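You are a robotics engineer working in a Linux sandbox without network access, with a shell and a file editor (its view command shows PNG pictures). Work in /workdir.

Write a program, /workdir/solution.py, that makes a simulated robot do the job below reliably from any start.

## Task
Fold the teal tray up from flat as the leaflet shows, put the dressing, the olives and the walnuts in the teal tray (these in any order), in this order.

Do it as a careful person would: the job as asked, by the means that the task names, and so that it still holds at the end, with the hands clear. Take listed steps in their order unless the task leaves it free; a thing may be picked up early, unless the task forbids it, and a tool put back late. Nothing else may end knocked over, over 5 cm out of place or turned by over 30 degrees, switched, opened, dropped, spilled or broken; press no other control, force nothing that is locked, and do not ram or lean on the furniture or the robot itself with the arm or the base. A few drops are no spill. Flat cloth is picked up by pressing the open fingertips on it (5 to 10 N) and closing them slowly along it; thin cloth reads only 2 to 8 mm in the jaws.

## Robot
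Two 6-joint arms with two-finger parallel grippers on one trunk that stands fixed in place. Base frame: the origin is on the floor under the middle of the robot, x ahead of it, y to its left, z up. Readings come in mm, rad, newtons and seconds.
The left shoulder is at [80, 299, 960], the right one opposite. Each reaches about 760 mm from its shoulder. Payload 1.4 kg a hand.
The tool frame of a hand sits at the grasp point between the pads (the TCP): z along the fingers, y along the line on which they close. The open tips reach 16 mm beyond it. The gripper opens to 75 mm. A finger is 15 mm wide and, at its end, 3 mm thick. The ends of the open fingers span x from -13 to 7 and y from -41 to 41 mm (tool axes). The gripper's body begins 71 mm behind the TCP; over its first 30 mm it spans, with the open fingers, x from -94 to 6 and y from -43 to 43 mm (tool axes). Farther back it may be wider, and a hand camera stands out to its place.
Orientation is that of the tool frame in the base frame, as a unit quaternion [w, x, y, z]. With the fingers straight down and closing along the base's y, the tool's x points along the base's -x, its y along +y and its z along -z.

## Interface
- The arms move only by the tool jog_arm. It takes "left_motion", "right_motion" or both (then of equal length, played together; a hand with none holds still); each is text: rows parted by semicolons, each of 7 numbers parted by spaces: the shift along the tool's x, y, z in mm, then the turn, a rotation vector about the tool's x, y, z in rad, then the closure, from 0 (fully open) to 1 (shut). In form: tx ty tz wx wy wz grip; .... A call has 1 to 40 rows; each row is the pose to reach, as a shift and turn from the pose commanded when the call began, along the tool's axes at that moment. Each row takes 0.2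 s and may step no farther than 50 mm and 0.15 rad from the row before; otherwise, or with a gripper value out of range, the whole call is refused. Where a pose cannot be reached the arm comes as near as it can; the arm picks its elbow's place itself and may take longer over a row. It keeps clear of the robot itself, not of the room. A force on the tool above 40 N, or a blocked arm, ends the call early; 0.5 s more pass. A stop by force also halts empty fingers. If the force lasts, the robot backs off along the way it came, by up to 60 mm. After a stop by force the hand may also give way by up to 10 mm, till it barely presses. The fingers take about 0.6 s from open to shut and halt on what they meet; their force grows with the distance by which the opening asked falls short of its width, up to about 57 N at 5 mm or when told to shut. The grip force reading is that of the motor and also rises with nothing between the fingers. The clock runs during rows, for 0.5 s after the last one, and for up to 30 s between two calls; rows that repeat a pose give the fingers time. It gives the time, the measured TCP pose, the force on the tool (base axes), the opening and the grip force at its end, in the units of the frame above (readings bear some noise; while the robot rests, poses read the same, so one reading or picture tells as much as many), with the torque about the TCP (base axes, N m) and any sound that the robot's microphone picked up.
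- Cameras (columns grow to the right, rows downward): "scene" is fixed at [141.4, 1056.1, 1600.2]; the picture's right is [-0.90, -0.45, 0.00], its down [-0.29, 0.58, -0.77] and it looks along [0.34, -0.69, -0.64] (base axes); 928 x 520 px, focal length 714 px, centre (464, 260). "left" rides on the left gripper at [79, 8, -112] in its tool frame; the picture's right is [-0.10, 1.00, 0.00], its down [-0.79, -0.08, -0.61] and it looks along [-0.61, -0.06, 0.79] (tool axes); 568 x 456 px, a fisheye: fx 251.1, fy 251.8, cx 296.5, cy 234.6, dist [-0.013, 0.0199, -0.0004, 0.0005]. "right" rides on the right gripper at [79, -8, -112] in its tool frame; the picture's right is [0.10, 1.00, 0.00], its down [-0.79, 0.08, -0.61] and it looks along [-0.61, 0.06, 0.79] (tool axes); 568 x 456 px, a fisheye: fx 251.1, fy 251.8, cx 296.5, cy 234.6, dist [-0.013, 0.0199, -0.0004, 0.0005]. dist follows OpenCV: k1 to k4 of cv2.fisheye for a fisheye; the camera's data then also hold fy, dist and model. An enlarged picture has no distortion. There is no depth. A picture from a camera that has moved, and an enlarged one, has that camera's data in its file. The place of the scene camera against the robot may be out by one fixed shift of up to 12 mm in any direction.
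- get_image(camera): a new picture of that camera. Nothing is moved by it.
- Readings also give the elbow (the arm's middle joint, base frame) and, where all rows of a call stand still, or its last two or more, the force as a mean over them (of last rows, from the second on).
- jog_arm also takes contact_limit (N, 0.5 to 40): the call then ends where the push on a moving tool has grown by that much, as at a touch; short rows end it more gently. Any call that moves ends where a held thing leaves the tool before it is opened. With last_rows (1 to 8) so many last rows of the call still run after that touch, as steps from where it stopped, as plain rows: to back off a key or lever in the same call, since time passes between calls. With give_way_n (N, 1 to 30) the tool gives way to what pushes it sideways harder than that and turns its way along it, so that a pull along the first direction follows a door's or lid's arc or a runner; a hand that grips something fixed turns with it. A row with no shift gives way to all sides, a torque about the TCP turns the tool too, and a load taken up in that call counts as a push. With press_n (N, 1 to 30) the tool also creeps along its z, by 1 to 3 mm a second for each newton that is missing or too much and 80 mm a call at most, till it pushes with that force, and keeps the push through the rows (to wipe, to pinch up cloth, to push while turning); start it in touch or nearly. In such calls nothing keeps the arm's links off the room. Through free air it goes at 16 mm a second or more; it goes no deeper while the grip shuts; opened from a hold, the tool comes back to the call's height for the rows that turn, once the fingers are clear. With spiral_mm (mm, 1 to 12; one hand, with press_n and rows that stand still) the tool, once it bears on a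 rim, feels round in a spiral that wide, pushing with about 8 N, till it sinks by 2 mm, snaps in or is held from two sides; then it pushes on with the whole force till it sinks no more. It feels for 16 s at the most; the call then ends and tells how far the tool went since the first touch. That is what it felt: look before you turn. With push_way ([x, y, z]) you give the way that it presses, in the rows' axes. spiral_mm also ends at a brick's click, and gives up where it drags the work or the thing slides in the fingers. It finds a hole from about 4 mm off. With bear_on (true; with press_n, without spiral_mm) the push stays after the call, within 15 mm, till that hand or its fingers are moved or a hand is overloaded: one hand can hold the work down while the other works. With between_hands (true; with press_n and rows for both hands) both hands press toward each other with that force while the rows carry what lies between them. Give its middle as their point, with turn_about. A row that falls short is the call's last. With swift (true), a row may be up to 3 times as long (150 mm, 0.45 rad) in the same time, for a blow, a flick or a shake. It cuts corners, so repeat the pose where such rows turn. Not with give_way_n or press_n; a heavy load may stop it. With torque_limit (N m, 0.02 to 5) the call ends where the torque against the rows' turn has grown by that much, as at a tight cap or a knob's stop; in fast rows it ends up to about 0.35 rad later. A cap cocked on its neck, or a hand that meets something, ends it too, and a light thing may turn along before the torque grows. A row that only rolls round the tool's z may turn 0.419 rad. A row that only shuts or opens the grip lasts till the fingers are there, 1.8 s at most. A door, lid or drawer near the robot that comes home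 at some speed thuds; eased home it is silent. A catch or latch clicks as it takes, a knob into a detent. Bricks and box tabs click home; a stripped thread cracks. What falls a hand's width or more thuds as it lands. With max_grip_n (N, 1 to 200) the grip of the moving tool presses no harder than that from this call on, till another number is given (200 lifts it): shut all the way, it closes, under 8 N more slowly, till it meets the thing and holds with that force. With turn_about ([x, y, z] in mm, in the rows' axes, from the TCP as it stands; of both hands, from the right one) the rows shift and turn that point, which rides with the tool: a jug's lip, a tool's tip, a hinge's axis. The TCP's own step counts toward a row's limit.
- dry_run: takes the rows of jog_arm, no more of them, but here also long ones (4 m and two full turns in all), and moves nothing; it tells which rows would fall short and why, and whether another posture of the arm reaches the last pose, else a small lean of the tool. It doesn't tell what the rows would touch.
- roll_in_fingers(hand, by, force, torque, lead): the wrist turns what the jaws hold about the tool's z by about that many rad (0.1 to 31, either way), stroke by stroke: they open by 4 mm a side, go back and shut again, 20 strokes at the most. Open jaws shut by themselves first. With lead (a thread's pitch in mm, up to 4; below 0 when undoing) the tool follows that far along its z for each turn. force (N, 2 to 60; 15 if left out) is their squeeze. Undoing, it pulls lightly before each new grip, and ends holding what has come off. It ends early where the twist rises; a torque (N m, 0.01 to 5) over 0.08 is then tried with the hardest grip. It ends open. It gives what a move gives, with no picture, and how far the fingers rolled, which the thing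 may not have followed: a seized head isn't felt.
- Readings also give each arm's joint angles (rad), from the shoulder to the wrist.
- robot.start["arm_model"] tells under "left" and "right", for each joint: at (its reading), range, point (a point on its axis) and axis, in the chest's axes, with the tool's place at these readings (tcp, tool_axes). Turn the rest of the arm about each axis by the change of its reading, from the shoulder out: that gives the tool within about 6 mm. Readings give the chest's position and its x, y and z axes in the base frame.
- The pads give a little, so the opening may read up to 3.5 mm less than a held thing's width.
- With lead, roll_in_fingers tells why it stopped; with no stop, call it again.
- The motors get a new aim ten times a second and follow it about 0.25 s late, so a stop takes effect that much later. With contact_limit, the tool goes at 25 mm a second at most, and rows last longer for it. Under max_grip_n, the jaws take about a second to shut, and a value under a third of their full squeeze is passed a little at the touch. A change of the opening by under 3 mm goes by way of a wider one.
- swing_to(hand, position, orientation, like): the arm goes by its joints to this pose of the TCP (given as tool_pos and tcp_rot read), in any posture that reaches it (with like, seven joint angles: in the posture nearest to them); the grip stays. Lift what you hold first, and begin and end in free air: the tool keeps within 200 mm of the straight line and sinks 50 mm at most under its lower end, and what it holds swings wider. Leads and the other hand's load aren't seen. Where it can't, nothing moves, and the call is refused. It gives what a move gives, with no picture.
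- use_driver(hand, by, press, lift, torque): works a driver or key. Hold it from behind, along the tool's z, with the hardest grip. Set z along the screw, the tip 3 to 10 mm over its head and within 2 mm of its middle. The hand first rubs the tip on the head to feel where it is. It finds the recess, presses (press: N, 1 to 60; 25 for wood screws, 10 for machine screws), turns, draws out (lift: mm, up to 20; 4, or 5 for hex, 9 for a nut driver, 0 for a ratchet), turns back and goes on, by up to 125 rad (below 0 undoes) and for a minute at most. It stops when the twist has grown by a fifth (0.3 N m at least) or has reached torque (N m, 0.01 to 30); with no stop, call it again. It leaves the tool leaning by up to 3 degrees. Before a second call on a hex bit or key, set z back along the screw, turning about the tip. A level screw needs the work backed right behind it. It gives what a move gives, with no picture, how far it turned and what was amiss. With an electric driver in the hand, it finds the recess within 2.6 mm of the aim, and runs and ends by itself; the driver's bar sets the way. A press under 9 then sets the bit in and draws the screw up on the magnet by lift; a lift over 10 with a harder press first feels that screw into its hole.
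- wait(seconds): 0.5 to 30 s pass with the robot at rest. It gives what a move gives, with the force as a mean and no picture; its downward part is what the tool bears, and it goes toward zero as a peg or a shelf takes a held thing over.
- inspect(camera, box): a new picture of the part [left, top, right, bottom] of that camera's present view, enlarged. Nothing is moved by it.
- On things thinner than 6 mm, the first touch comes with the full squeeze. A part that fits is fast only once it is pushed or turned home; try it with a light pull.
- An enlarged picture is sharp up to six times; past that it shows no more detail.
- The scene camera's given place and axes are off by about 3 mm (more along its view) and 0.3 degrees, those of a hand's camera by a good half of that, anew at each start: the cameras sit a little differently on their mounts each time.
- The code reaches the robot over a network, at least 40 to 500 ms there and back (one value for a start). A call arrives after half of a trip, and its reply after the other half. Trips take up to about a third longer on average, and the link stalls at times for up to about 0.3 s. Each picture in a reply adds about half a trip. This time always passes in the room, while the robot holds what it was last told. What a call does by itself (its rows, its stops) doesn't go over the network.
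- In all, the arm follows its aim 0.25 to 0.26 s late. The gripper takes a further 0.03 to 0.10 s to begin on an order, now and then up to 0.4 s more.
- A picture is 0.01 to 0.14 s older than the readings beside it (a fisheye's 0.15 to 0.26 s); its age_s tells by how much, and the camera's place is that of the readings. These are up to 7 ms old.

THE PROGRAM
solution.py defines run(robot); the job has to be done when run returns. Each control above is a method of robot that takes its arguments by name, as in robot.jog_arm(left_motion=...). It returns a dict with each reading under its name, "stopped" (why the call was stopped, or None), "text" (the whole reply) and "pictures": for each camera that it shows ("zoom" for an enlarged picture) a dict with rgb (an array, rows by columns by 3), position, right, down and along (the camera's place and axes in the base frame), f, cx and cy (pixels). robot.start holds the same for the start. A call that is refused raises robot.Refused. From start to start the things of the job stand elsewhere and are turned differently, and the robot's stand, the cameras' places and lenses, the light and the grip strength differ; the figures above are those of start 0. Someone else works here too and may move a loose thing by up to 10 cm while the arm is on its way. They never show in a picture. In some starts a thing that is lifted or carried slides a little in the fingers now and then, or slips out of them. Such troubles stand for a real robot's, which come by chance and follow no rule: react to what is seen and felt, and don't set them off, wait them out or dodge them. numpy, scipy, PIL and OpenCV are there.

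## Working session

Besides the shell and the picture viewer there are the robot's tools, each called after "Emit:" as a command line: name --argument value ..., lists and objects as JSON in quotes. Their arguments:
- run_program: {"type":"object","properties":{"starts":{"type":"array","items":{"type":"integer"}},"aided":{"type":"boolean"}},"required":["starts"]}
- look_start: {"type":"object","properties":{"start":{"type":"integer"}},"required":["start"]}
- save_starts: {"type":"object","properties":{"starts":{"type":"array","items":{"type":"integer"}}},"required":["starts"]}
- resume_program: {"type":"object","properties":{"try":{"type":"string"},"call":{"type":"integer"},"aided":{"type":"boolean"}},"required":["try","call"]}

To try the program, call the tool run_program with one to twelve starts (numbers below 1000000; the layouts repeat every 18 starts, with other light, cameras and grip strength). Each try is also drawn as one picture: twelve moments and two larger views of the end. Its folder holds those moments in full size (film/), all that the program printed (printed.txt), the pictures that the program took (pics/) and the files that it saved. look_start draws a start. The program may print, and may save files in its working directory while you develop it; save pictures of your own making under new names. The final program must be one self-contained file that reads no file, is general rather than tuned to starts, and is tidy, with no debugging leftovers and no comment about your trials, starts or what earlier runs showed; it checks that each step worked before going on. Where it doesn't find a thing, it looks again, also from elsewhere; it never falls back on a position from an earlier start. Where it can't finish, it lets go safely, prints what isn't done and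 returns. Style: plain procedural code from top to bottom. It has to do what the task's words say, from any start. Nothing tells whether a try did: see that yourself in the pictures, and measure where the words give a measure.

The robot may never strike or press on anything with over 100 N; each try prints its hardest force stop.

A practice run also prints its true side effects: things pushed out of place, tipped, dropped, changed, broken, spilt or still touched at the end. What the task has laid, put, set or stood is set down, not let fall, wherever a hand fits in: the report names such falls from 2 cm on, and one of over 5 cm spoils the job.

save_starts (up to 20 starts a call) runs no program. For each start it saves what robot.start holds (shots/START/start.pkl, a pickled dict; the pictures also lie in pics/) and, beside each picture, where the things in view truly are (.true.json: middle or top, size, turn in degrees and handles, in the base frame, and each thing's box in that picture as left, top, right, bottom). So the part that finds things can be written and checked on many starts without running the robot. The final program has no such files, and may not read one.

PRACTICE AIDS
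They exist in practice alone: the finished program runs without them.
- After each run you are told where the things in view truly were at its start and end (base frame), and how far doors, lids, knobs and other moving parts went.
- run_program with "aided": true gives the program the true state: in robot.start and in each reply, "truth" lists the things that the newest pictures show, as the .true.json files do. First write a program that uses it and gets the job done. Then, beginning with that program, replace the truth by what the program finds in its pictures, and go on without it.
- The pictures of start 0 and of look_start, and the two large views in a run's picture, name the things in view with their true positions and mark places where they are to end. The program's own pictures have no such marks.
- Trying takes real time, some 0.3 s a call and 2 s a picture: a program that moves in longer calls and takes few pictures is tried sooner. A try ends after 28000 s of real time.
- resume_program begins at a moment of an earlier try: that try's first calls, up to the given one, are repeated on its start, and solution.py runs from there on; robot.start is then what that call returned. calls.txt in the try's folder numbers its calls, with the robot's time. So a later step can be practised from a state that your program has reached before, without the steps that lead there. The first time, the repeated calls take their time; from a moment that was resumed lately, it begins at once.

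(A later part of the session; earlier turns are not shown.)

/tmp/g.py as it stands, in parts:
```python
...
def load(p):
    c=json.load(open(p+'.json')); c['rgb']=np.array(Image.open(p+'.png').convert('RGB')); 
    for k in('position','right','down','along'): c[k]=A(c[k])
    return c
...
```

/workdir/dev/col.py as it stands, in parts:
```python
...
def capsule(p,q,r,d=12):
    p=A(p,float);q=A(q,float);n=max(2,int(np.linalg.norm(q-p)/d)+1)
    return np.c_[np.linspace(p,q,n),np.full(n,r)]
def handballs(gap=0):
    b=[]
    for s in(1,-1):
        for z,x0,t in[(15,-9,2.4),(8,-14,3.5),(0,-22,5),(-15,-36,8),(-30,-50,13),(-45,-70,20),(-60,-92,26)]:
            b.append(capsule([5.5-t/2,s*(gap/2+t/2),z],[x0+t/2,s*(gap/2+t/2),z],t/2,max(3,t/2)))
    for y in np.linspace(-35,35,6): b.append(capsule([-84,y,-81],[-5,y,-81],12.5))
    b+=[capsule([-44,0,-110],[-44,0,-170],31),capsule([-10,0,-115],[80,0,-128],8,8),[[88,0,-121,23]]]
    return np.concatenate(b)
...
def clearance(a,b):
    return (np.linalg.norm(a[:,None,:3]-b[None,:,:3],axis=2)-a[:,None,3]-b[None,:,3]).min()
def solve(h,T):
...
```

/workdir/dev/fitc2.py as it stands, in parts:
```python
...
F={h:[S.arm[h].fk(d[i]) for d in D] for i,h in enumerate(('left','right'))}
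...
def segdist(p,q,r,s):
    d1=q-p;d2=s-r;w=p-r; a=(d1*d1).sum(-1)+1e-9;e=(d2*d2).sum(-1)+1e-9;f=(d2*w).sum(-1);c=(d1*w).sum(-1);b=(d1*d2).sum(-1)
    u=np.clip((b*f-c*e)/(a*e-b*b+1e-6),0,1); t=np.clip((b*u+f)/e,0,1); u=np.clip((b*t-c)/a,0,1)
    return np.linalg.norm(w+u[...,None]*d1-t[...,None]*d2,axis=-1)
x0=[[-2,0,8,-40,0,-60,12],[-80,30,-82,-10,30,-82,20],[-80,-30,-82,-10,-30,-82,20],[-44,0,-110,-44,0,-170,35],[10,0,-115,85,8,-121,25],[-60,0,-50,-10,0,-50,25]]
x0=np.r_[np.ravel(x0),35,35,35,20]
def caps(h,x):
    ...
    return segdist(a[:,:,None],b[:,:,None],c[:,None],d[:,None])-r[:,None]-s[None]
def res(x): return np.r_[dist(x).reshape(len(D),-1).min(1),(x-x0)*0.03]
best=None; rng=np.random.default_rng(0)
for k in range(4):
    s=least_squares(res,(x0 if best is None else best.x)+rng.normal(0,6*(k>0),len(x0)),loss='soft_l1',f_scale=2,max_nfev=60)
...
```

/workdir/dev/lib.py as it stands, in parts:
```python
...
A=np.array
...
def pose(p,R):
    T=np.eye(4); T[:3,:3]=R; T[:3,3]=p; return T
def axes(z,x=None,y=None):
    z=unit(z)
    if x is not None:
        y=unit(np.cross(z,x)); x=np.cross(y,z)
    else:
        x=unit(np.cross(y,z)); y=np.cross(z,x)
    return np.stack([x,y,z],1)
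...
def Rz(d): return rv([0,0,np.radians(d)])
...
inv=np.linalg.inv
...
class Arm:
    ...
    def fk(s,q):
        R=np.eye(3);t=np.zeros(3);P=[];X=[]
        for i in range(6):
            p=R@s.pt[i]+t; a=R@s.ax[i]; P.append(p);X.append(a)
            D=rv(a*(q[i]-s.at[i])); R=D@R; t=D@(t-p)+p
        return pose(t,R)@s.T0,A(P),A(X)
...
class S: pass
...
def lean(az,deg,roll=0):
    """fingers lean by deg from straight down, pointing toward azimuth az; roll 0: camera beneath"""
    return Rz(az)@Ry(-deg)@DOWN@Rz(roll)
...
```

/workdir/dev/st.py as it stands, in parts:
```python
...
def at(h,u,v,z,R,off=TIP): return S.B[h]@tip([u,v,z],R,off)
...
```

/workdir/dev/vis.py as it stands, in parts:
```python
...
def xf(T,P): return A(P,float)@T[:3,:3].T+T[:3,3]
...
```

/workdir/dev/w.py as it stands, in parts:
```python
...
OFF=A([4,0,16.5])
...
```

```bash
cd /workdir/dev; sed -i 's/(x-x0)\*0.03\]/(x-x0)*0.12,3*np.minimum(x[:-4].reshape(-1,7)[:,6]-4,0)]/; s/x0=np.r_\[np.ravel(x0),35,35,35,20\]/x0=np.r_[np.ravel(x0),46,46,37,0]/' fitc2.py; python3 fitc2.py | sed 's/np.int64//g'
```

```text
[[  23.4   -0.6   27.1  -95.1  -25.3  -80.4    2.2]
 [-132.   121.1    4.2   36.2   18.  -110.3    2.3]
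 [-171.3  -84.1  -87.7   29.6 -101.5 -169.   -36.8]
 [ -55.6    6.2  -98.3  -35.7   -5.7 -161.1    5.1]
 [  24.4  -27.1 -108.7   85.    11.1  -92.4    4.4]
 [-131.9    5.3   93.3  -34.1   23.4  -89.7    2.3]] [46.4 60.3 39.8 -0.2]
[-36.1  -7.2  -2.8  -0.2   2.6   9.8  26.7]
[(((6), (6)), 110), (((2), (6)), 50), (((6), (7)), 39), (((0), (5)), 37), (((1), (5)), 36), (((0), (6)), 24), (((1), (1)), 23), (((5), (5)), 20), (((0), (1)), 16), (((0), (0)), 14), (((4), (6)), 6), (((2), (7)), 4)]
```

```bash
cd /workdir/dev; cat > fitc3.py <<'EOF'
exec(open('lib.py').read()+open('vis.py').read()+open('col.py').read())
import collections
out,model=pickle.load(open('../runs/033_start0/probe.pkl','rb'))
S.arm={h:Arm(model[h]) for h in('left','right')}
D=pickle.load(open('probeD.pkl','rb'))
def parts(h,q):
    T,P,X=S.arm[h].fk(q); b=handballs(0); n=len(b); w=np.c_[xf(T,b[:,:3]),b[:,3]]
    return dict(fing=w[(b[:,2]>-70)],body=w[(b[:,2]==-81)],motor=w[b[:,3]==31],cam=w[(b[:,3]==8)&(b[:,2]<-100)|(b[:,3]==23)],j6=capsule(P[4]+X[4]*8,P[4]+X[4]*32,38),l5=capsule(P[4]+X[4]*10,P[3],33),j5=capsule(P[3]-X[3]*12,P[3]+X[3]*12,36),fore=capsule(P[3],P[2],34))
st=collections.defaultdict(list); al=collections.defaultdict(list)
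for a,b,c in D:
    pa,pb=parts('left',a),parts('right',b); d={(i,j):clearance(pa[i],pb[j]) for i in pa for j in pb}
    k=min(d,key=d.get); st[tuple(sorted(k))].append(d[k])
    for k in d: al[tuple(sorted(k))].append(d[k])
for k,v in sorted(st.items(),key=lambda e:-len(e[1]))[:14]: print(k,len(v),np.percentile(v,[0,25,50,75,100]))
print({k:int(min(v)) for k,v in al.items() if min(v)<60})
print([t for *_,t in out[:3]])
EOF
python3 fitc3.py
```

```text
('body', 'fing') 141 [-23.3 -17.9  -9.9   0.8  29.6]
('body', 'body') 120 [-23.2 -19.8 -10.8   1.4  24.5]
('j6', 'j6') 37 [-20.4  -9.3  -5.9  17.7  28.6]
('body', 'j6') 35 [-12.   -4.2   2.    9.4  29.3]
('fing', 'motor') 12 [-36.  -29.4 -24.6 -21.8  24. ]
('j5', 'j6') 10 [-6.7 -2.9 -0.8  0.6  2.1]
('body', 'motor') 9 [-36.2 -24.6  -1.7  11.3  31.6]
('cam', 'motor') 9 [-47.6 -40.9 -20.  -16.8  -9. ]
('body', 'cam') 8 [-22.4 -15.7 -14.1  -9.7   7.1]
('fing', 'fing') 5 [-23.3 -20.7 -20.6 -20.1 -19.6]
('cam', 'j6') 3 [-23.1 -20.3 -17.6 -14.3 -11. ]
('cam', 'fing') 3 [-25.  -21.9 -18.8  -8.9   0.9]
('fore', 'j6') 2 [-1.6  2.8  7.3 11.7 16.1]
('cam', 'cam') 2 [-25.2 -23.3 -21.3 -19.3 -17.4]
{('fing', 'fing'): -23, ('body', 'fing'): -23, ('fing', 'motor'): -36, ('cam', 'fing'): -24, ('fing', 'j6'): -7, ('fing', 'l5'): 3, ('fing', 'j5'): 40, ('fing', 'fore'): 48, ('body', 'body'): -23, ('body', 'motor'): -36, ('body', 'cam'): -22, ('body', 'j6'): -13, ('body', 'l5'): -8, ('body', 'j5'): 28, ('body', 'fore'): 38, ('motor', 'motor'): 3, ('cam', 'motor'): -47, ('j6', 'motor'): -9, ('l5', 'motor'): 14, ('j5', 'motor'): 34, ('fore', 'motor'): 47, ('cam', 'cam'): -25, ('cam', 'j6'): -23, ('cam', 'l5'): -10, ('cam', 'j5'): 33, ('cam', 'fore'): 40, ('j6', 'j6'): -20, ('j6', 'l5'): -14, ('j5', 'j6'): -6, ('fore', 'j6'): -2, ('l5', 'l5'):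 11, ('j5', 'l5'): 17, ('fore', 'l5'): 16, ('j5', 'j5'): 26, ('fore', 'j5'): 13, ('fore', 'fore'): 16}
['right hand would fall short: row 3 (row 3: the arm would meet the other arm; short by 176.0 mm and 0.0 rad; no clear posture reaches the last pose from here; it does with the tool turned by [0.524, -0.017, -0.035] rad about the base axes)', 'right hand would fall short: row 3 (row 3: the arm would meet the other arm; short by 122.0 mm and 0.0 rad; another posture of the arm reaches the last pose)', 'right hand would fall short: row 3 (row 3: the arm would meet the other arm; short by 224.0 mm and 0.0 rad; no clear posture reaches the last pose from here; it does with the tool turned by [0.454, 0.192, 0.175] rad about the base axes)']
```

```bash
cd /workdir/dev; cat > t3.py <<'EOF'
exec(open('fitc3.py').read().split('st=collections')[0]+open('st.py').read()+open('w.py').read())
B=pose([380,50,800],Rz(90)); S.B={'left':B,'right':B}
R={'left':lean(180,22),'right':lean(0,22)}
for vl,vr in((-64,64),(-124,10)):
    a=solve('left',at('left',0,vl,0,R['left'],OFF)); b=solve('right',at('right',0,vr,0,R['right'],OFF))
    pa,pb=parts('left',a[0]),parts('right',b[0]); d={(i,j):int(clearance(pa[i],pb[j])) for i in pa for j in pb}
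    print(sorted(d.items(),key=lambda e:e[1])[:6])
import collections
print(collections.Counter(int(float(re.search(r'short by ([\d.]+)',t).group(1))) for *_,t in out if 'row 3 (row 3: the arm would meet the other' in t).most_common(30))
EOF
python3 t3.py; head -c 700 ../runs/032_start10/printed.txt | cut -c1-700
```

```text
[(('body', 'body'), 33), (('j5', 'j6'), 38), (('fore', 'j6'), 41), (('motor', 'j6'), 43), (('j5', 'l5'), 45), (('fore', 'l5'), 47)]
[(('fore', 'j6'), 35), (('body', 'body'), 39), (('fore', 'l5'), 41), (('j5', 'j6'), 43), (('motor', 'j6'), 47), (('j5', 'l5'), 49)]
[(103, 6), (142, 6), (189, 6), (164, 6), (161, 5), (53, 5), (69, 5), (183, 5), (153, 5), (162, 5), (94, 5), (188, 5), (191, 5), (224, 4), (207, 4), (112, 4), (121, 4), (100, 4), (182, 4), (83, 4), (149, 4), (154, 4), (125, 4), (127, 4), (214, 4), (218, 4), (184, 4), (132, 4), (148, 4), (167, 4)]
{'stopped': None, 'text': 'right hand would fall short: row 5, 6, 7, 8 (row 5: the arm would meet the other arm; short by 13.0 mm and 0.0 rad; no clear posture reaches the last pose from here; it does with the tool turned by [0.0, -0.489, -0.192] rad about the base axes)', 'right hand would fall short': 'row 5, 6, 7, 8 (row 5: the arm would meet the other arm; short by 13.0 mm and 0.0 rad; no clear posture reaches the last pose from here; it does with the tool turned by [0.0, -0.489, -0.192] rad about the base axes)', 'truth': [{'name': 'teal tray', 'centre': [375.0, 18.0, 741.0], 'size': [211.0, 92.0, 2.0], 'yaw': 94.0, 'tilt': 0, 'foot_top_z': [740.0, 742.0]}, {'name': 'dressing', 'centre'
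```

```bash
cd /workdir/dev; sed -i 's/^x0=\[\[.*/x0=[[0,0,0,-20,0,-40,8],[-44,0,-90,-44,0,-130,62],[80,8,-115,85,8,-121,15]]/; s/(x-x0)\*0.12/(x-x0)*0.05/; s/range(4)/range(6)/' fitc2.py; python3 fitc2.py | sed 's/np.int64//g'
```

```text
[[  14.9    4.5   84.     1.9  -36.9  -58.2    3.3]
 [ -32.    -5.4 -216.2  -49.2    1.5 -110.9   40.1]
 [ 117.8   37.5  -89.2  161.   -11.9 -139.7   14.7]] [48.4 60.9 37.  -0.4]
[-37.4 -10.5  -4.3  -0.2   4.8  20.   46.5]
[(((3), (3)), 189), (((1), (3)), 91), (((3), (4)), 70), (((1), (1)), 22), (((0), (0)), 12), (((0), (1)), 6), (((1), (2)), 5), (((4), (4)), 2), (((2), (4)), 1), (((0), (2)), 1)]
```

```bash
cd /workdir/dev; cat > fitc4.py <<'EOF'
exec(open('fitc2.py').read().split('x0=[[')[0]+open('st.py').read()+open('w.py').read())
B=pose([380,50,800],Rz(90)); S.B={'left':B,'right':B}
R={'left':lean(180,22),'right':lean(0,22)}
for vl,vr in((-64,64),(-124,10))*5:
    D.append((solve('left',at('left',0,vl,0,R['left'],OFF))[0],solve('right',at('right',0,vr,0,R['right'],OFF))[0],0))
def frames(h,q):
    T,P,X=S.arm[h].fk(q)
    return [pose(P[2],axes(X[2],x=P[3]-P[2])),pose(P[3],axes(X[3],x=X[4])),pose(P[5],axes(T[:3,2],y=X[4])),T]
FR={h:A([frames(h,d[i]) for d in D]) for i,h in enumerate(('left','right'))}
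for h in FR:
    q=D[0][h=='right']; T,P,X=S.arm[h].fk(q); f=FR[h][0]; print(h,xf(inv(f[0]),P[3]),xf(inv(f[1]),P[4]),xf(inv(f[2]),P[4]),xf(inv(T),P[5]))
own=[0,1,1,2,3]
f=FR['left'][0]; T_,P_,X_=S.arm['left'].fk(D[0][0]); p4=xf(inv(f[1]),P_[4])
x0=np.ravel([[0,0,0,250,0,0,50],[0,0,0,*p4,40],[*p4,0,p4[1],0,40],[0,0,-40,0,0,0,35],[-44,0,-160,-44,0,-110,25]]).astype(float)
def caps(h,x):
    c=x.reshape(-1,7); F=FR[h][:,own]
    return np.einsum('nkij,kj->nki',F[...,:3,:3],c[:,:3])+F[...,:3,3],np.einsum('nkij,kj->nki',F[...,:3,:3],c[:,3:6])+F[...,:3,3],c[:,6]
def dist(x):
    a,b,r=caps('left',x); c,d,s=caps('right',x)
    return segdist(a[:,:,None],b[:,:,None],c[:,None],d[:,None])-r[:,None]-s[None]
def res(x): return np.r_[dist(x).reshape(len(D),-1).min(1),(x-x0)*0.04]
best=None; rng=np.random.default_rng(0)
for k in range(6):
    s=least_squares(res,(x0 if best is None else best.x)+rng.normal(0,10*(k>0),len(x0)),loss='soft_l1',f_scale=2,max_nfev=60)
    if best is None or s.cost<best.cost: best=s
x=best.x; print(x.reshape(-1,7)); print(np.percentile(res(x)[:len(D)],[0,5,25,50,75,95,100]),res(x)[len(D)-2:len(D)])
import collections; d=dist(x); print(collections.Counter(tuple(sorted(np.unravel_index(e.argmin(),e.shape))) for e in d).most_common(12))
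np.save('caps.npy',x)
EOF
python3 fitc4.py | sed 's/np.int64//g'
```

```text
left [252.2  -0.   -0. ] [39.6 74.   0. ] [ -0.   39.6 -35.3] [ -44.    0. -131.]
right [252.3   0.   -0. ] [-39.5 -74.    0. ] [ -0.  -39.5 -35.3] [ -44.    0. -131.]
[[  40.3 -125.7  -39.5  266.2   17.7  -29.1   53.1]
 [  65.3   53.3  -18.2   70.8   88.   -14.    47.7]
 [ 103.9  184.5   61.8   19.2  105.6 -117.8    4.6]
 [ -12.6  -63.8  -39.8  112.1  -30.6   96.8    2.1]
 [  13.1  -21.2 -149.8 -152.2   53.3   43.     1.7]]
[-35.3  -6.8  -2.4   0.    2.5   8.8  24.3] [1.  1.8]
[(((1), (3)), 151), (((0), (3)), 58), (((2), (3)), 38), (((0), (1)), 38), (((2), (4)), 36), (((0), (0)), 22), (((4), (4)), 20), (((3), (4)), 16), (((0), (2)), 14), (((1), (4)), 14), (((3), (3)), 1), (((1), (1)), 1)]
```

```bash
cd /workdir/dev; sed -i 's/    T,P,X=S.arm\[h\].fk(q)$/    T,P,X=S.arm[h].fk(q); X[4]*=np.sign(X[4]@(P[4]-P[3]))/' fitc4.py; python3 fitc4.py | sed 's/np.int64//g'
```

```text
left [252.2  -0.   -0. ] [39.6 74.   0. ] [ -0.   39.6 -35.3] [ -44.    0. -131.]
right [252.3   0.   -0. ] [39.5 74.   0. ] [  0.   39.5 -35.3] [ -44.    0. -131.]
[[   6.7  -47.     0.3  268.4    5.2   -1.5   44. ]
 [  91.3   58.4  -25.8   89.1  114.5  -12.4    6.2]
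 [  80.1   73.1    5.6   -0.5   75.8   -7.2   25. ]
 [  47.7  -37.8  -16.    22.6  127.1  173.4    1.9]
 [  58.3   14.9 -161.  -110.2   -5.5  -85.4    2.9]]
[-12.3  -6.4  -2.2  -0.    2.3   9.6  22.3] [-0.1  1. ]
[(((1), (2)), 121), (((0), (2)), 65), (((0), (1)), 39), (((2), (2)), 38), (((2), (4)), 31), (((3), (4)), 29), (((3), (3)), 28), (((1), (4)), 17), (((1), (3)), 16), (((4), (4)), 9), (((1), (1)), 8), (((2), (3)), 7)]
```

```bash
cd /workdir; ls; ls dev; wc -l dev/*.py | tail -50; cat dev/mk.sh
```

```text
__pycache__
dev
mont.py
pics
runs
shots
solution.py
start0
caps.npy
col.py
e1.py
e10.py
e11.py
e12.py
e13.py
e14.py
e15.py
e16.py
e17.py
e18.py
e19.py
e2.py
e20.py
e3.py
e4.py
e5.py
e6.py
e7.py
e8.py
e9.py
fitc.py
fitc2.py
fitc3.py
fitc4.py
fitk.py
lib.py
mk.sh
ortho.py
probeD.pkl
st.py
t1.py
t2.py
t3.py
vis.py
w.py
   32 dev/col.py
   17 dev/e1.py
   23 dev/e10.py
   29 dev/e11.py
   23 dev/e12.py
   21 dev/e13.py
   23 dev/e14.py
   37 dev/e15.py
    5 dev/e16.py
   29 dev/e17.py
   32 dev/e18.py
    9 dev/e19.py
   26 dev/e2.py
   24 dev/e20.py
   24 dev/e3.py
   22 dev/e4.py
   19 dev/e5.py
   21 dev/e6.py
   27 dev/e7.py
   13 dev/e8.py
   27 dev/e9.py
   13 dev/fitc.py
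   30 dev/fitc2.py
   16 dev/fitc3.py
   28 dev/fitc4.py
   14 dev/fitk.py
  150 dev/lib.py
   32 dev/ortho.py
   45 dev/st.py
   10 dev/t1.py
   15 dev/t2.py
    9 dev/t3.py
  131 dev/vis.py
   46 dev/w.py
 1022 total
#!/bin/sh
cd /workdir/dev; cat "$@" > /workdir/solution.py; python3 -m py_compile /workdir/solution.py
```

```bash
cd /workdir/dev; cat lib.py vis.py
```

```text
import numpy as np, cv2, json, pickle, re
from scipy.spatial.transform import Rotation as Rot
np.set_printoptions(precision=1,suppress=True,linewidth=200)
A=np.array
def unit(v): v=A(v,float); return v/np.linalg.norm(v)
def rv(v): return cv2.Rodrigues(A(v,float))[0]
def lg(R): return Rot.from_matrix(R).as_rotvec()
def pose(p,R):
    T=np.eye(4); T[:3,:3]=R; T[:3,3]=p; return T
def axes(z,x=None,y=None):
    z=unit(z)
    if x is not None:
        y=unit(np.cross(z,x)); x=np.cross(y,z)
    else:
        x=unit(np.cross(y,z)); y=np.cross(z,x)
    return np.stack([x,y,z],1)
def Rx(d): return rv([np.radians(d),0,0])
def Ry(d): return rv([0,np.radians(d),0])
def Rz(d): return rv([0,0,np.radians(d)])
def tr(x,y,z): return pose([x,y,z],np.eye(3))
inv=np.linalg.inv
DOWN=np.diag([-1.,1,-1])
def qpose(r,h):
    w,x,y,z=r[h+'_tcp_rot']; return pose(r[h+'_tool_pos'],Rot.from_quat([x,y,z,w]).as_matrix())
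J=[0,1,3,4,5,6]
class Arm:
    def __init__(s,m,chest=(0,0,960)):
        s.at=A(m['at'])[J]; s.rng=A(m['range'])[J]; s.pt=A(m['point'])[J]+chest; s.ax=A(m['axis'])[J]
        s.ax/=np.linalg.norm(s.ax,axis=1)[:,None]
        s.T0=pose(A(m['tcp'])+chest,Rot.from_matrix(A(m['tool_axes']).T).as_matrix())
    def fk(s,q):
        R=np.eye(3);t=np.zeros(3);P=[];X=[]
        for i in range(6):
            p=R@s.pt[i]+t; a=R@s.ax[i]; P.append(p);X.append(a)
            D=rv(a*(q[i]-s.at[i])); R=D@R; t=D@(t-p)+p
        return pose(t,R)@s.T0,A(P),A(X)
    def ik(s,T,q=None,n=60):
        q=s.at.copy() if q is None else A(q,float)
        for k in range(n):
            F,P,X=s.fk(q)
            e=np.r_[T[:3,3]-F[:3,3],200*cv2.Rodrigues(T[:3,:3]@F[:3,:3].T)[0].ravel()]
            if np.linalg.norm(e)<0.05: break
            Jm=np.r_[np.cross(X,F[:3,3]-P).T,200*X.T]
            dq=np.linalg.solve(Jm.T@Jm+25*np.eye(6),Jm.T@e)
            dq*=min(1,0.4/np.abs(dq).max())
            q=np.clip(q+dq,s.rng[:,0],s.rng[:,1])
        return q,np.linalg.norm(e)
def project(c,P):
    d=A(P,float)-c['position']; x=d@c['right']; y=d@c['down']; z=d@c['along']
    if c.get('model')=='fisheye':
        r=np.hypot(x,y)+1e-9; t=np.arctan2(r,z); k=c['dist']; td=t*(1+k[0]*t**2+k[1]*t**4+k[2]*t**6+k[3]*t**8)
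        return np.stack([c['cx']+c['f']*td*x/r,c['cy']+c['fy']*td*y/r],-1)
    return np.stack([c['cx']+c['f']*x/z,c['cy']+c['f']*y/z],-1)
class S: pass
def init(robot):
    S.robot=robot; S.r=robot.start; S.scene=robot.start['pictures'].get('scene') 
    S.cmd={h:qpose(S.r,h) for h in('left','right')}
    S.grip={h:0. if S.r[h+'_finger_gap']>70 else 1. if S.r[h+'_finger_gap']<4 else 1-S.r[h+'_finger_gap']/75 for h in('left','right')}
    S.truth=robot.start.get('truth')
    S.model=robot.start.get('arm_model',MODEL); S.arm={h:Arm(S.model[h]) for h in('left','right')}
def took(r):
    if 'left_tool_pos' in r: S.r=r
    if r.get('truth'): S.truth=r['truth']
    return r
def meas(h): return qpose(S.r,h)
def interp(Ta,Tb,f):
    return pose(Ta[:3,3]*(1-f)+Tb[:3,3]*f,Ta[:3,:3]@rv(lg(Ta[:3,:3].T@Tb[:3,:3])*f))
def go(left=None,right=None,step=30,turn=0.12,hold=0,**kw):
    """each hand: list of poses or (pose,grip)"""
    paths={h:(p if isinstance(p,list) else [p]) for h,p in(('left',left),('right',right)) if p is not None}
    n=max(len(p) for p in paths.values()); rows={h:[] for h in paths}
    cur={h:(S.cmd[h],S.grip[h]) for h in paths}
    for i in range(n):
        nxt={}
        for h,p in paths.items():
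            e=p[min(i,len(p)-1)]
            nxt[h]=(cur[h][0] if e[0] is None else e[0],e[1]) if isinstance(e,tuple) else (e,cur[h][1])
        m=1
        for h in paths:
            D=inv(cur[h][0])@nxt[h][0]
            m=max(m,int(np.ceil(np.linalg.norm(D[:3,3])/step)),int(np.ceil(np.linalg.norm(lg(D[:3,:3]))/turn)))
        for k in range(1,m+1):
            for h in paths: rows[h].append((interp(cur[h][0],nxt[h][0],k/m),cur[h][1]+(nxt[h][1]-cur[h][1])*k/m))
        cur=nxt
    for h in paths: rows[h]+=[rows[h][-1]]*hold
    N=len(next(iter(rows.values())))
    i=0
    while i<N:
        j=min(N,i+40)
        for h in paths:
            for k in range(i,j):
                if np.linalg.norm(lg(S.cmd[h][:3,:3].T@rows[h][k][0][:3,:3]))>1.2: j=max(k,i+1); break
        args={}
        for h in paths:
            I=inv(S.cmd[h]); L=[]
            for T,g in rows[h][i:j]:
                D=I@T; L.append(' '.join('%.2f'%v for v in D[:3,3])+' '+' '.join('%.5f'%v for v in lg(D[:3,:3]))+' %.3f'%g)
            args[h+'_motion']='; '.join(L)
        r=took(S.robot.jog_arm(**args,**kw))
        for h in paths: S.cmd[h],S.grip[h]=rows[h][j-1]
        for h in paths: LOG.append((h,S.cmd[h],meas(h),joints(h),S.r[h+'_wrist_force'],S.r[h+'_moment'],r['stopped']))
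        extra=[l for l in r['text'].split('\n') if not l.startswith(('left_','right_','chest','time_s','left joints','right joints','stops so far'))]
        if extra: print('   !',extra)
        if r['stopped']:
            for h in paths: S.cmd[h]=meas(h)
            return r
        m=re.search(r'out of reach.*?row (\d+)',r['text'])
        if m:
            for h in paths: S.cmd[h],S.grip[h]=rows[h][i+int(m.group(1))-1]
            return r
        i=j
    return r
def show(h,tag=''):
    M=meas(h); C=S.cmd[h]
    print(tag,h[0],'t',S.r['time_s'],'p',M[:3,3],'m-c',M[:3,3]-C[:3,3],np.degrees(lg(M[:3,:3]@C[:3,:3].T)),'F',S.r[h+'_wrist_force'],'gap',S.r[h+'_finger_gap'])
def pic(cam): return took(S.robot.get_image(camera=cam))['pictures'][cam]
def zoom(P,half=60):
    if S.scene is None: S.scene=pic('scene')
    c=S.scene; q=project(c,P); s=half*c['f']/np.linalg.norm(A(P)-c['position'])
    b=[max(0,q[0]-s*1.78),max(0,q[1]-s),min(927,q[0]+s*1.78),min(519,q[1]+s)]
    return took(S.robot.inspect(camera='scene',box=[int(v) for v in b]))['pictures']['zoom']
def thing(n):
    for t in S.truth:
        if t['name']==n: return t
def angles():
    t=thing('teal tray')
    s=' '.join('%s=%.0f'%(''.join(w[0] for w in x['name'].split()[2:]),x['now']) for x in sorted(S.truth,key=lambda x:x['name']) if 'now' in x)
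    return (str((t['centre'],t['yaw'],t['tilt'])) if t else '')+' '+s
def trayframe():
    t=thing('teal tray'); a=(t['yaw'])%180
    return pose([t['centre'][0],t['centre'][1],740.],Rz(a))
def tip(P,R,off=(-2,0,16)): return pose(A(P,float)-R@A(off,float),R)
def up(T,d): return tr(0,0,d)@T
def lean(az,deg,roll=0):
    """fingers lean by deg from straight down, pointing toward azimuth az; roll 0: camera beneath"""
    return Rz(az)@Ry(-deg)@DOWN@Rz(roll)
def swing(h,T):
    w=Rot.from_matrix(T[:3,:3]).as_quat()
    took(S.robot.swing_to(hand=h,position=[float(v) for v in T[:3,3]],orientation=[float(w[3]),float(w[0]),float(w[1]),float(w[2])]))
    S.cmd[h]=T

LOG=[]
KP=A([400,400,400,17,15,11.])*1000
def joints(h): return A(S.r[h+'_joint angles'])[J]
def loaded(h,T,F,off=(-2,0,16)):
    """the command that leaves the hand at T while its point off presses with F"""
    arm=S.arm[h]; q,e=arm.ik(T,joints(h)); F0,P,X=arm.fk(q); p=F0[:3,:3]@A(off,float)+F0[:3,3]
    return arm.fk(q+np.cross(X,p-P)@A(F,float)/KP)[0]@inv(F0)@T
def savelog(): pickle.dump((LOG,S.model),open('log.pkl','wb'))
MODEL={'left': {'at': [0.68818, 0.13422, 0.0, 1.54409, 1.46311, 1.56731, 0.68557], 'range': [[-2.58309, 3.01942], [-1.53589, 2.05949], [0.0, 0.0], [0.03491, 3.05433], [-1.53589, 1.53589], [0.03491, 3.10669], [-2.05949, 2.05949]], 'point': [[60.0, 300.0, -40.9], [75.4, 287.3, 0.0], [75.4, 287.3, 0.0], [102.7, 264.8, 261.6], [295.9, 106.0, 295.0], [326.4, 81.0, 221.0], [295.8, 106.0, 185.7]], 'axis': [[0.0, 0.0, -1.0], [0.6351, 0.7724, 0.0], [0.0, 0.0, 0.0], [0.6351, 0.7724, 0.0], [0.6351, 0.7724, 0.0], [0.7724, -0.6351, 0.0002], [0.002, 0.0028, 1.0]], 'slides': [False, False, False, False, False, False, False], 'tcp': [251.5, 105.7, 54.8], 'tool_axes': [[-1.0, 0.0027, 0.002], [0.0026, 1.0, -0.0028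], [-0.002, -0.0028, -1.0]]}, 'right': {'at': [-0.58922, 0.07854, 0.0, 1.68599, 1.37445, 1.57795, -0.58661], 'range': [[-2.58309, 3.01942], [-1.53589, 2.05949], [0.0, 0.0], [0.03491, 3.05433], [-1.53589, 1.53589], [0.03491, 3.10669], [-2.05949, 2.05949]], 'point': [[60.0, -300.0, -40.9], [76.6, -311.1, 0.0], [76.6, -311.1, 0.0], [93.9, -322.6, 263.2], [303.4, -462.6, 274.9], [336.3, -484.7, 201.0], [303.4, -463.0, 165.6]], 'axis': [[0.0, 0.0, 1.0], [0.5556, 0.8314, 0.0], [0.0, 0.0, 0.0], [0.5556, 0.8314, 0.0], [0.5556, 0.8314, 0.0], [-0.8314, 0.5556, -0.0027], [-0.0017, -0.0074, -1.0]], 'slides': [False, False, False, False, False, False, False], 'tcp': [259.2, -463.8, 34.7], 'tool_axes': [[-1.0, 0.0026, 0.0017], [0.0026, 1.0, -0.0074], [-0.0017, -0.0074, -1.0]]}}
TH=1.5
def panels(a):
    """a: dict of angles in degrees; gives [(name, T, polygon, free-edge flags)] in the tray frame; polygons are flat (u,v)"""
    def hinge(p,ax,d): 
        R=rv(A(ax,float)*np.radians(d)); p=A([p[0],p[1],TH/2]); return pose(p-R@p,R)
    out=[('base',np.eye(4),[(105.3,46),(-105.3,46),(-105.3,-46),(105.3,-46)],[0,0,0,0])]
    for s in(1,-1):
        Tw=hinge((0,46*s),(s,0,0),a.get(('wall',s),0))
        out.append((('wall',s),Tw,[(103,46*s),(103,88*s),(-103,88*s),(-103,46*s)],[0,1,0,0]))
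        for e in(1,-1):
            Te=Tw@hinge((103*e,0),(0,-e,0),a.get(('ear',e,s),0))
            out.append((('ear',e,s),Te,[(u*e,v*s) for u,v in[(103,48.3),(141,48.3),(145,52.3),(145,70.5),(120,85.5),(103,86.5)]],[1,1,1,1,1,0]))
        To=hinge((105.3*s,0),(0,-s,0),a.get(('outer',s),0))
        Tt=To@hinge((147.4*s,0),(0,-s,0),a.get(('top',s),0))
        Ti=Tt@hinge((152.1*s,0),(0,-s,0),a.get(('inner',s),0))
        out.append((('outer',s),To,[(105.3*s,47),(147.4*s,47),(147.4*s,-47),(105.3*s,-47)],[1,0,1,0]))
        out.append((('top',s),Tt,[(147.4*s,44),(152.1*s,44),(152.1*s,-44),(147.4*s,-44)],[1,0,1,0]))
        out.append((('inner',s),Ti,[(u*s,v) for u,v in[(152.1,44),(192.8,41),(192.8,11),(192.8,-11),(192.8,-41),(152.1,-44)]],[1,1,0,1,1,0]))
    return out
def xf(T,P): return A(P,float)@T[:3,:3].T+T[:3,3]
def campose(c): return pose(c['position'],Rot.from_matrix(np.stack([c['right'],c['down'],c['along']],1)).as_matrix())
def tealmask(c):
    f=cv2.GaussianBlur(c['rgb'].astype(np.float32),(0,0),1.0)
    return (f[...,1]>1.28*f[...,0]+5)&(f[...,2]>0.95*f[...,0]+3)
def outline_samples(a,spacing=4):
    """points on the flat blank, their outward directions and their panel numbers"""
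    P=[];N=[];K=[]
    for k,(name,T,poly,free) in enumerate(panels(a)):
        poly=A(poly,float); mid=poly.mean(0)
        for i in range(len(poly)):
            p,q=poly[i],poly[(i+1)%len(poly)]; L=np.linalg.norm(q-p)
            if L<6: continue
            n=A([q[1]-p[1],p[0]-q[0]])/L; n*=np.sign(n@(p-mid))
            for f in np.linspace(2/L,1-2/L,max(2,int(L/spacing))):
                P.append([*(p+(q-p)*f),TH/2]);N.append([*(q-p)/L,*n]);K.append(k)
    return A(P),A(N),A(K)
SAMP=outline_samples({})
def drawmask(c,B,a,k=1):
    m=np.zeros(c['rgb'].shape[:2],np.uint8)
    for name,T,poly,free in panels(a):
        poly=A(poly,float); pts=np.concatenate([np.linspace(poly[i],poly[(i+1)%len(poly)],8,endpoint=False) for i in range(len(poly))])
        for z in(0,TH):
            q=project(c,xf(B@T,np.c_[pts,np.full(len(pts),z)]))
            cv2.fillPoly(m,[np.clip(q*16,-3e4,3e4).astype(np.int32)],1,shift=4)
    return m
def sample(img,q):
    return cv2.remap(img,q[...,0].astype(np.float32),q[...,1].astype(np.float32),cv2.INTER_LINEAR,borderMode=cv2.BORDER_CONSTANT,borderValue=0)
def edgepoints(c,B,a,reach):
    """silhouette points of the model, and the pixel where each is seen"""
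    P,N,K=SAMP; Ts=A([B@p[1] for p in panels(a)])[K]
    X=lambda p:np.einsum('nij,nj->ni',Ts[:,:3,:3],p)+Ts[:,:3,3]
    z=np.zeros((len(P),1))
    q=project(c,X(P)); t=project(c,X(P+np.c_[N[:,:2],z]))-q; o=project(c,X(P+np.c_[N[:,2:],z]))-q; w=project(c,X(P+[0,0,1.]))-q
    n=np.c_[t[:,1],-t[:,0]]/(np.linalg.norm(t,axis=1)[:,None]+1e-9); n*=np.sign((n*o).sum(1))[:,None]
    side=np.sign((n*w).sum(1))*TH/2; P=P+np.c_[z,z,side]; q=q+w*side[:,None]
    m=drawmask(c,B,a).astype(np.float32)
    scale=c['f']/np.linalg.norm(X(P)-c['position'],axis=1)
    ok=np.ones(len(P),bool)
    for d in(2.5,4,6): ok&=sample(m,(q+n*np.maximum(d,d*scale*0.8)[:,None])[None])[0]<0.01
    ok&=sample(m,(q-n*4)[None])[0]>0.5
    ok&=((X(P)-c['position'])@c['along']>10)
    P,K,q,n=P[ok],K[ok],q[ok],n[ok]
    if not len(P): return P,K,q,n
    if 'teal' not in c: c['teal']=tealmask(c).astype(np.float32); c['f32']=cv2.GaussianBlur(c['rgb'].astype(np.float32),(0,0),0.6)
    g=max(3,int(round(2.5*np.median(scale[ok]))))
    s=np.arange(-reach-g-2,reach+g+2.1); Q=q[:,None]+s[None,:,None]*n[:,None]
    teal=sample(c['teal'],Q)>0.5; col=sample(c['f32'],Q); red=col[...,0]
    i=np.arange(g+2,len(s)-g-2)
    rin=red[:,i-g]; rout=red[:,i+g]
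    good=teal[:,i-g]&teal[:,i-g-1]&~teal[:,i+g]&~teal[:,i+g+1]&(rout>1.45*rin+6)&(col[:,i+g,1]>0.8*col[:,i-g,1])
    grad=(red[:,i+1]-red[:,i-1])/(rout-rin+1e-3)
    score=np.where(good,np.minimum(grad,1.0)*(rout-rin)/(rout+1)*(1-0.5*np.abs(s[i])/reach),0)
    j=score.argmax(1); r=np.arange(len(P)); ok=score[r,j]>0.08; j=i[j]
    ii=j[:,None]+np.arange(-2,3); gr=np.maximum(red[r[:,None],ii+1]-red[r[:,None],ii-1],0)**2+1e-6
    off=(gr*s[ii]).sum(1)/gr.sum(1)
    return P[ok],K[ok],(q+n*off[:,None])[ok],n[ok]
def fit(c,B,a={},free=(),prior=(30,30,10,0.08,0.08,0.2),reaches=(40,30,20,12,8,5,4,3),about=None):
    """fit the tray's pose B (and the angles named in free) to one picture"""
    a=dict(a); B0=B.copy(); a0=dict(a); x=np.zeros(6+len(free)); sig=np.r_[prior,[25]*len(free)]
    o=B0[:3,3] if about is None else about
    def state(x):
        R=rv(x[3:6]); return pose(o+x[:3]-R@o,R)@B0,{**a0,**{k:a0.get(k,0)+v for k,v in zip(free,x[6:])}}
    for reach in reaches:
        P,K,q,n=edgepoints(c,*state(x),reach)
        if len(P)<8: return B0,a0,dict(n=0,rms=9,sd=sig)
        def res(x):
            Bx,ax=state(x); Ts=A([Bx@p[1] for p in panels(ax)])[K]
            return ((project(c,np.einsum('nij,nj->ni',Ts[:,:3,:3],P)+Ts[:,:3,3])-q)*n).sum(1)
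        r=res(x); Jm=np.stack([(res(x+np.eye(len(x))[i]*sig[i]*1e-3)-r)/1e-3 for i in range(len(x))],1)
        dx=np.zeros(len(x))
        for sc in (reach,reach/2,reach/4,reach/5,reach/5):
            e=r+Jm@dx; s0=max(0.7,sc); w=1/(1+(e/s0)**2)**2/s0**2/4
            H=Jm.T@(Jm*w[:,None])+np.eye(len(x))
            dx=np.linalg.solve(H,-Jm.T@(w*r)-x/sig)
        x=x+dx*sig
    e=res(x); inl=np.abs(e)<1.5
    return *state(x),dict(n=int(inl.sum()),of=len(e),rms=round(float(np.sqrt(np.mean(e[inl]**2))),2),sd=np.sqrt(np.diag(inv(H)))*sig,q=q,inl=inl)
def overlay(c,B,a,info=None,name=None,K=2):
    im=cv2.resize((255*(c['rgb']/255.)**0.7).astype(np.uint8),None,fx=K,fy=K,interpolation=cv2.INTER_CUBIC)
    for nm,T,poly,free in panels(a):
        poly=A(poly,float); pts=np.concatenate([np.linspace(poly[i],poly[(i+1)%len(poly)],8,endpoint=False) for i in range(len(poly))])
        q=project(c,xf(B@T,np.c_[pts,np.full(len(pts),TH/2)]))
        cv2.polylines(im,[np.clip(((q+0.5)*K-0.5)*16,-1e5,1e5).astype(np.int32)],True,(255,0,0),1,cv2.LINE_AA,shift=4)
    if info and 'q' in info:
        for p,k in zip(info['q'],info['inl']): cv2.circle(im,tuple(((p+0.5)*K).astype(int)),2,(255,255,0) if k else (255,0,255),-1)
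    if name: cv2.imwrite(name,im[...,::-1])
    return im
S.B={};S.a={};S.known={}
def sync(*hs):
    for h in hs or('left','right'): S.cmd[h]=meas(h)
def look(h,free=(),tag=None,quiet=False,**kw):
    c=pic(h); B,a,info=fit(c,S.B[h],S.a,free,**kw); S.B[h]=B; S.a=a
    if not quiet or info["n"]<30 or info["rms"]>0.4: print("look",h,info['n'],info.get('of'),info['rms'],'tip in tray',xf(inv(B)@meas(h),[-2,0,16]),{k:round(a[k]) for k in free})
    if tag: overlay(c,B,a,info,'ov_%s.png'%tag)
    return B
def tshow(h,tag='',off=(-2,0,16)):
    I=inv(S.B[h]); print(tag,h[0],'tip',xf(I@meas(h),off),'cmd',xf(I@S.cmd[h],off),'F',I[:3,:3]@S.r[h+'_wrist_force'],'gap',S.r[h+'_finger_gap'],angles() if S.truth else '')
def tang():
    """true angles keyed as in the model, for the frame S.B"""
    B=S.B['left']; out=S.known
    t=thing('teal tray')
    if t: B=pose([*t['centre'][:2],740],Rz(min((t['yaw'],t['yaw']+180),key=lambda y:-np.cos(np.radians(y))*B[0,0]-np.sin(np.radians(y))*B[1,0])))
    for x in S.truth:
        if 'now' in x:
            p=xf(inv(B),x['pivot']); n=x['name']; u,v=int(np.sign(p[0])),int(np.sign(p[1]))
            k=('ear',u,v) if 'ear' in n else ('outer',u) if 'outer' in n else ('top',u) if 'top' in n else ('inner',u) if 'inner' in n else ('wall',v)
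            out[k]=x['now']
    return out
def angles():
    a=tang(); t=thing('teal tray'); g=lambda *k:'%.0f'%a[k] if k in a else '?'
    return '%s %s t%s| W %s %s | +e %s %s o%s t%s i%s | -e %s %s o%s t%s i%s'%(*(([int(v) for v in t['centre']],int(t['yaw']),t['tilt']) if t else '???'),g('wall',1),g('wall',-1),*[x for e in(1,-1) for x in(g('ear',e,1),g('ear',e,-1),g('outer',e),g('top',e),g('inner',e))])
```

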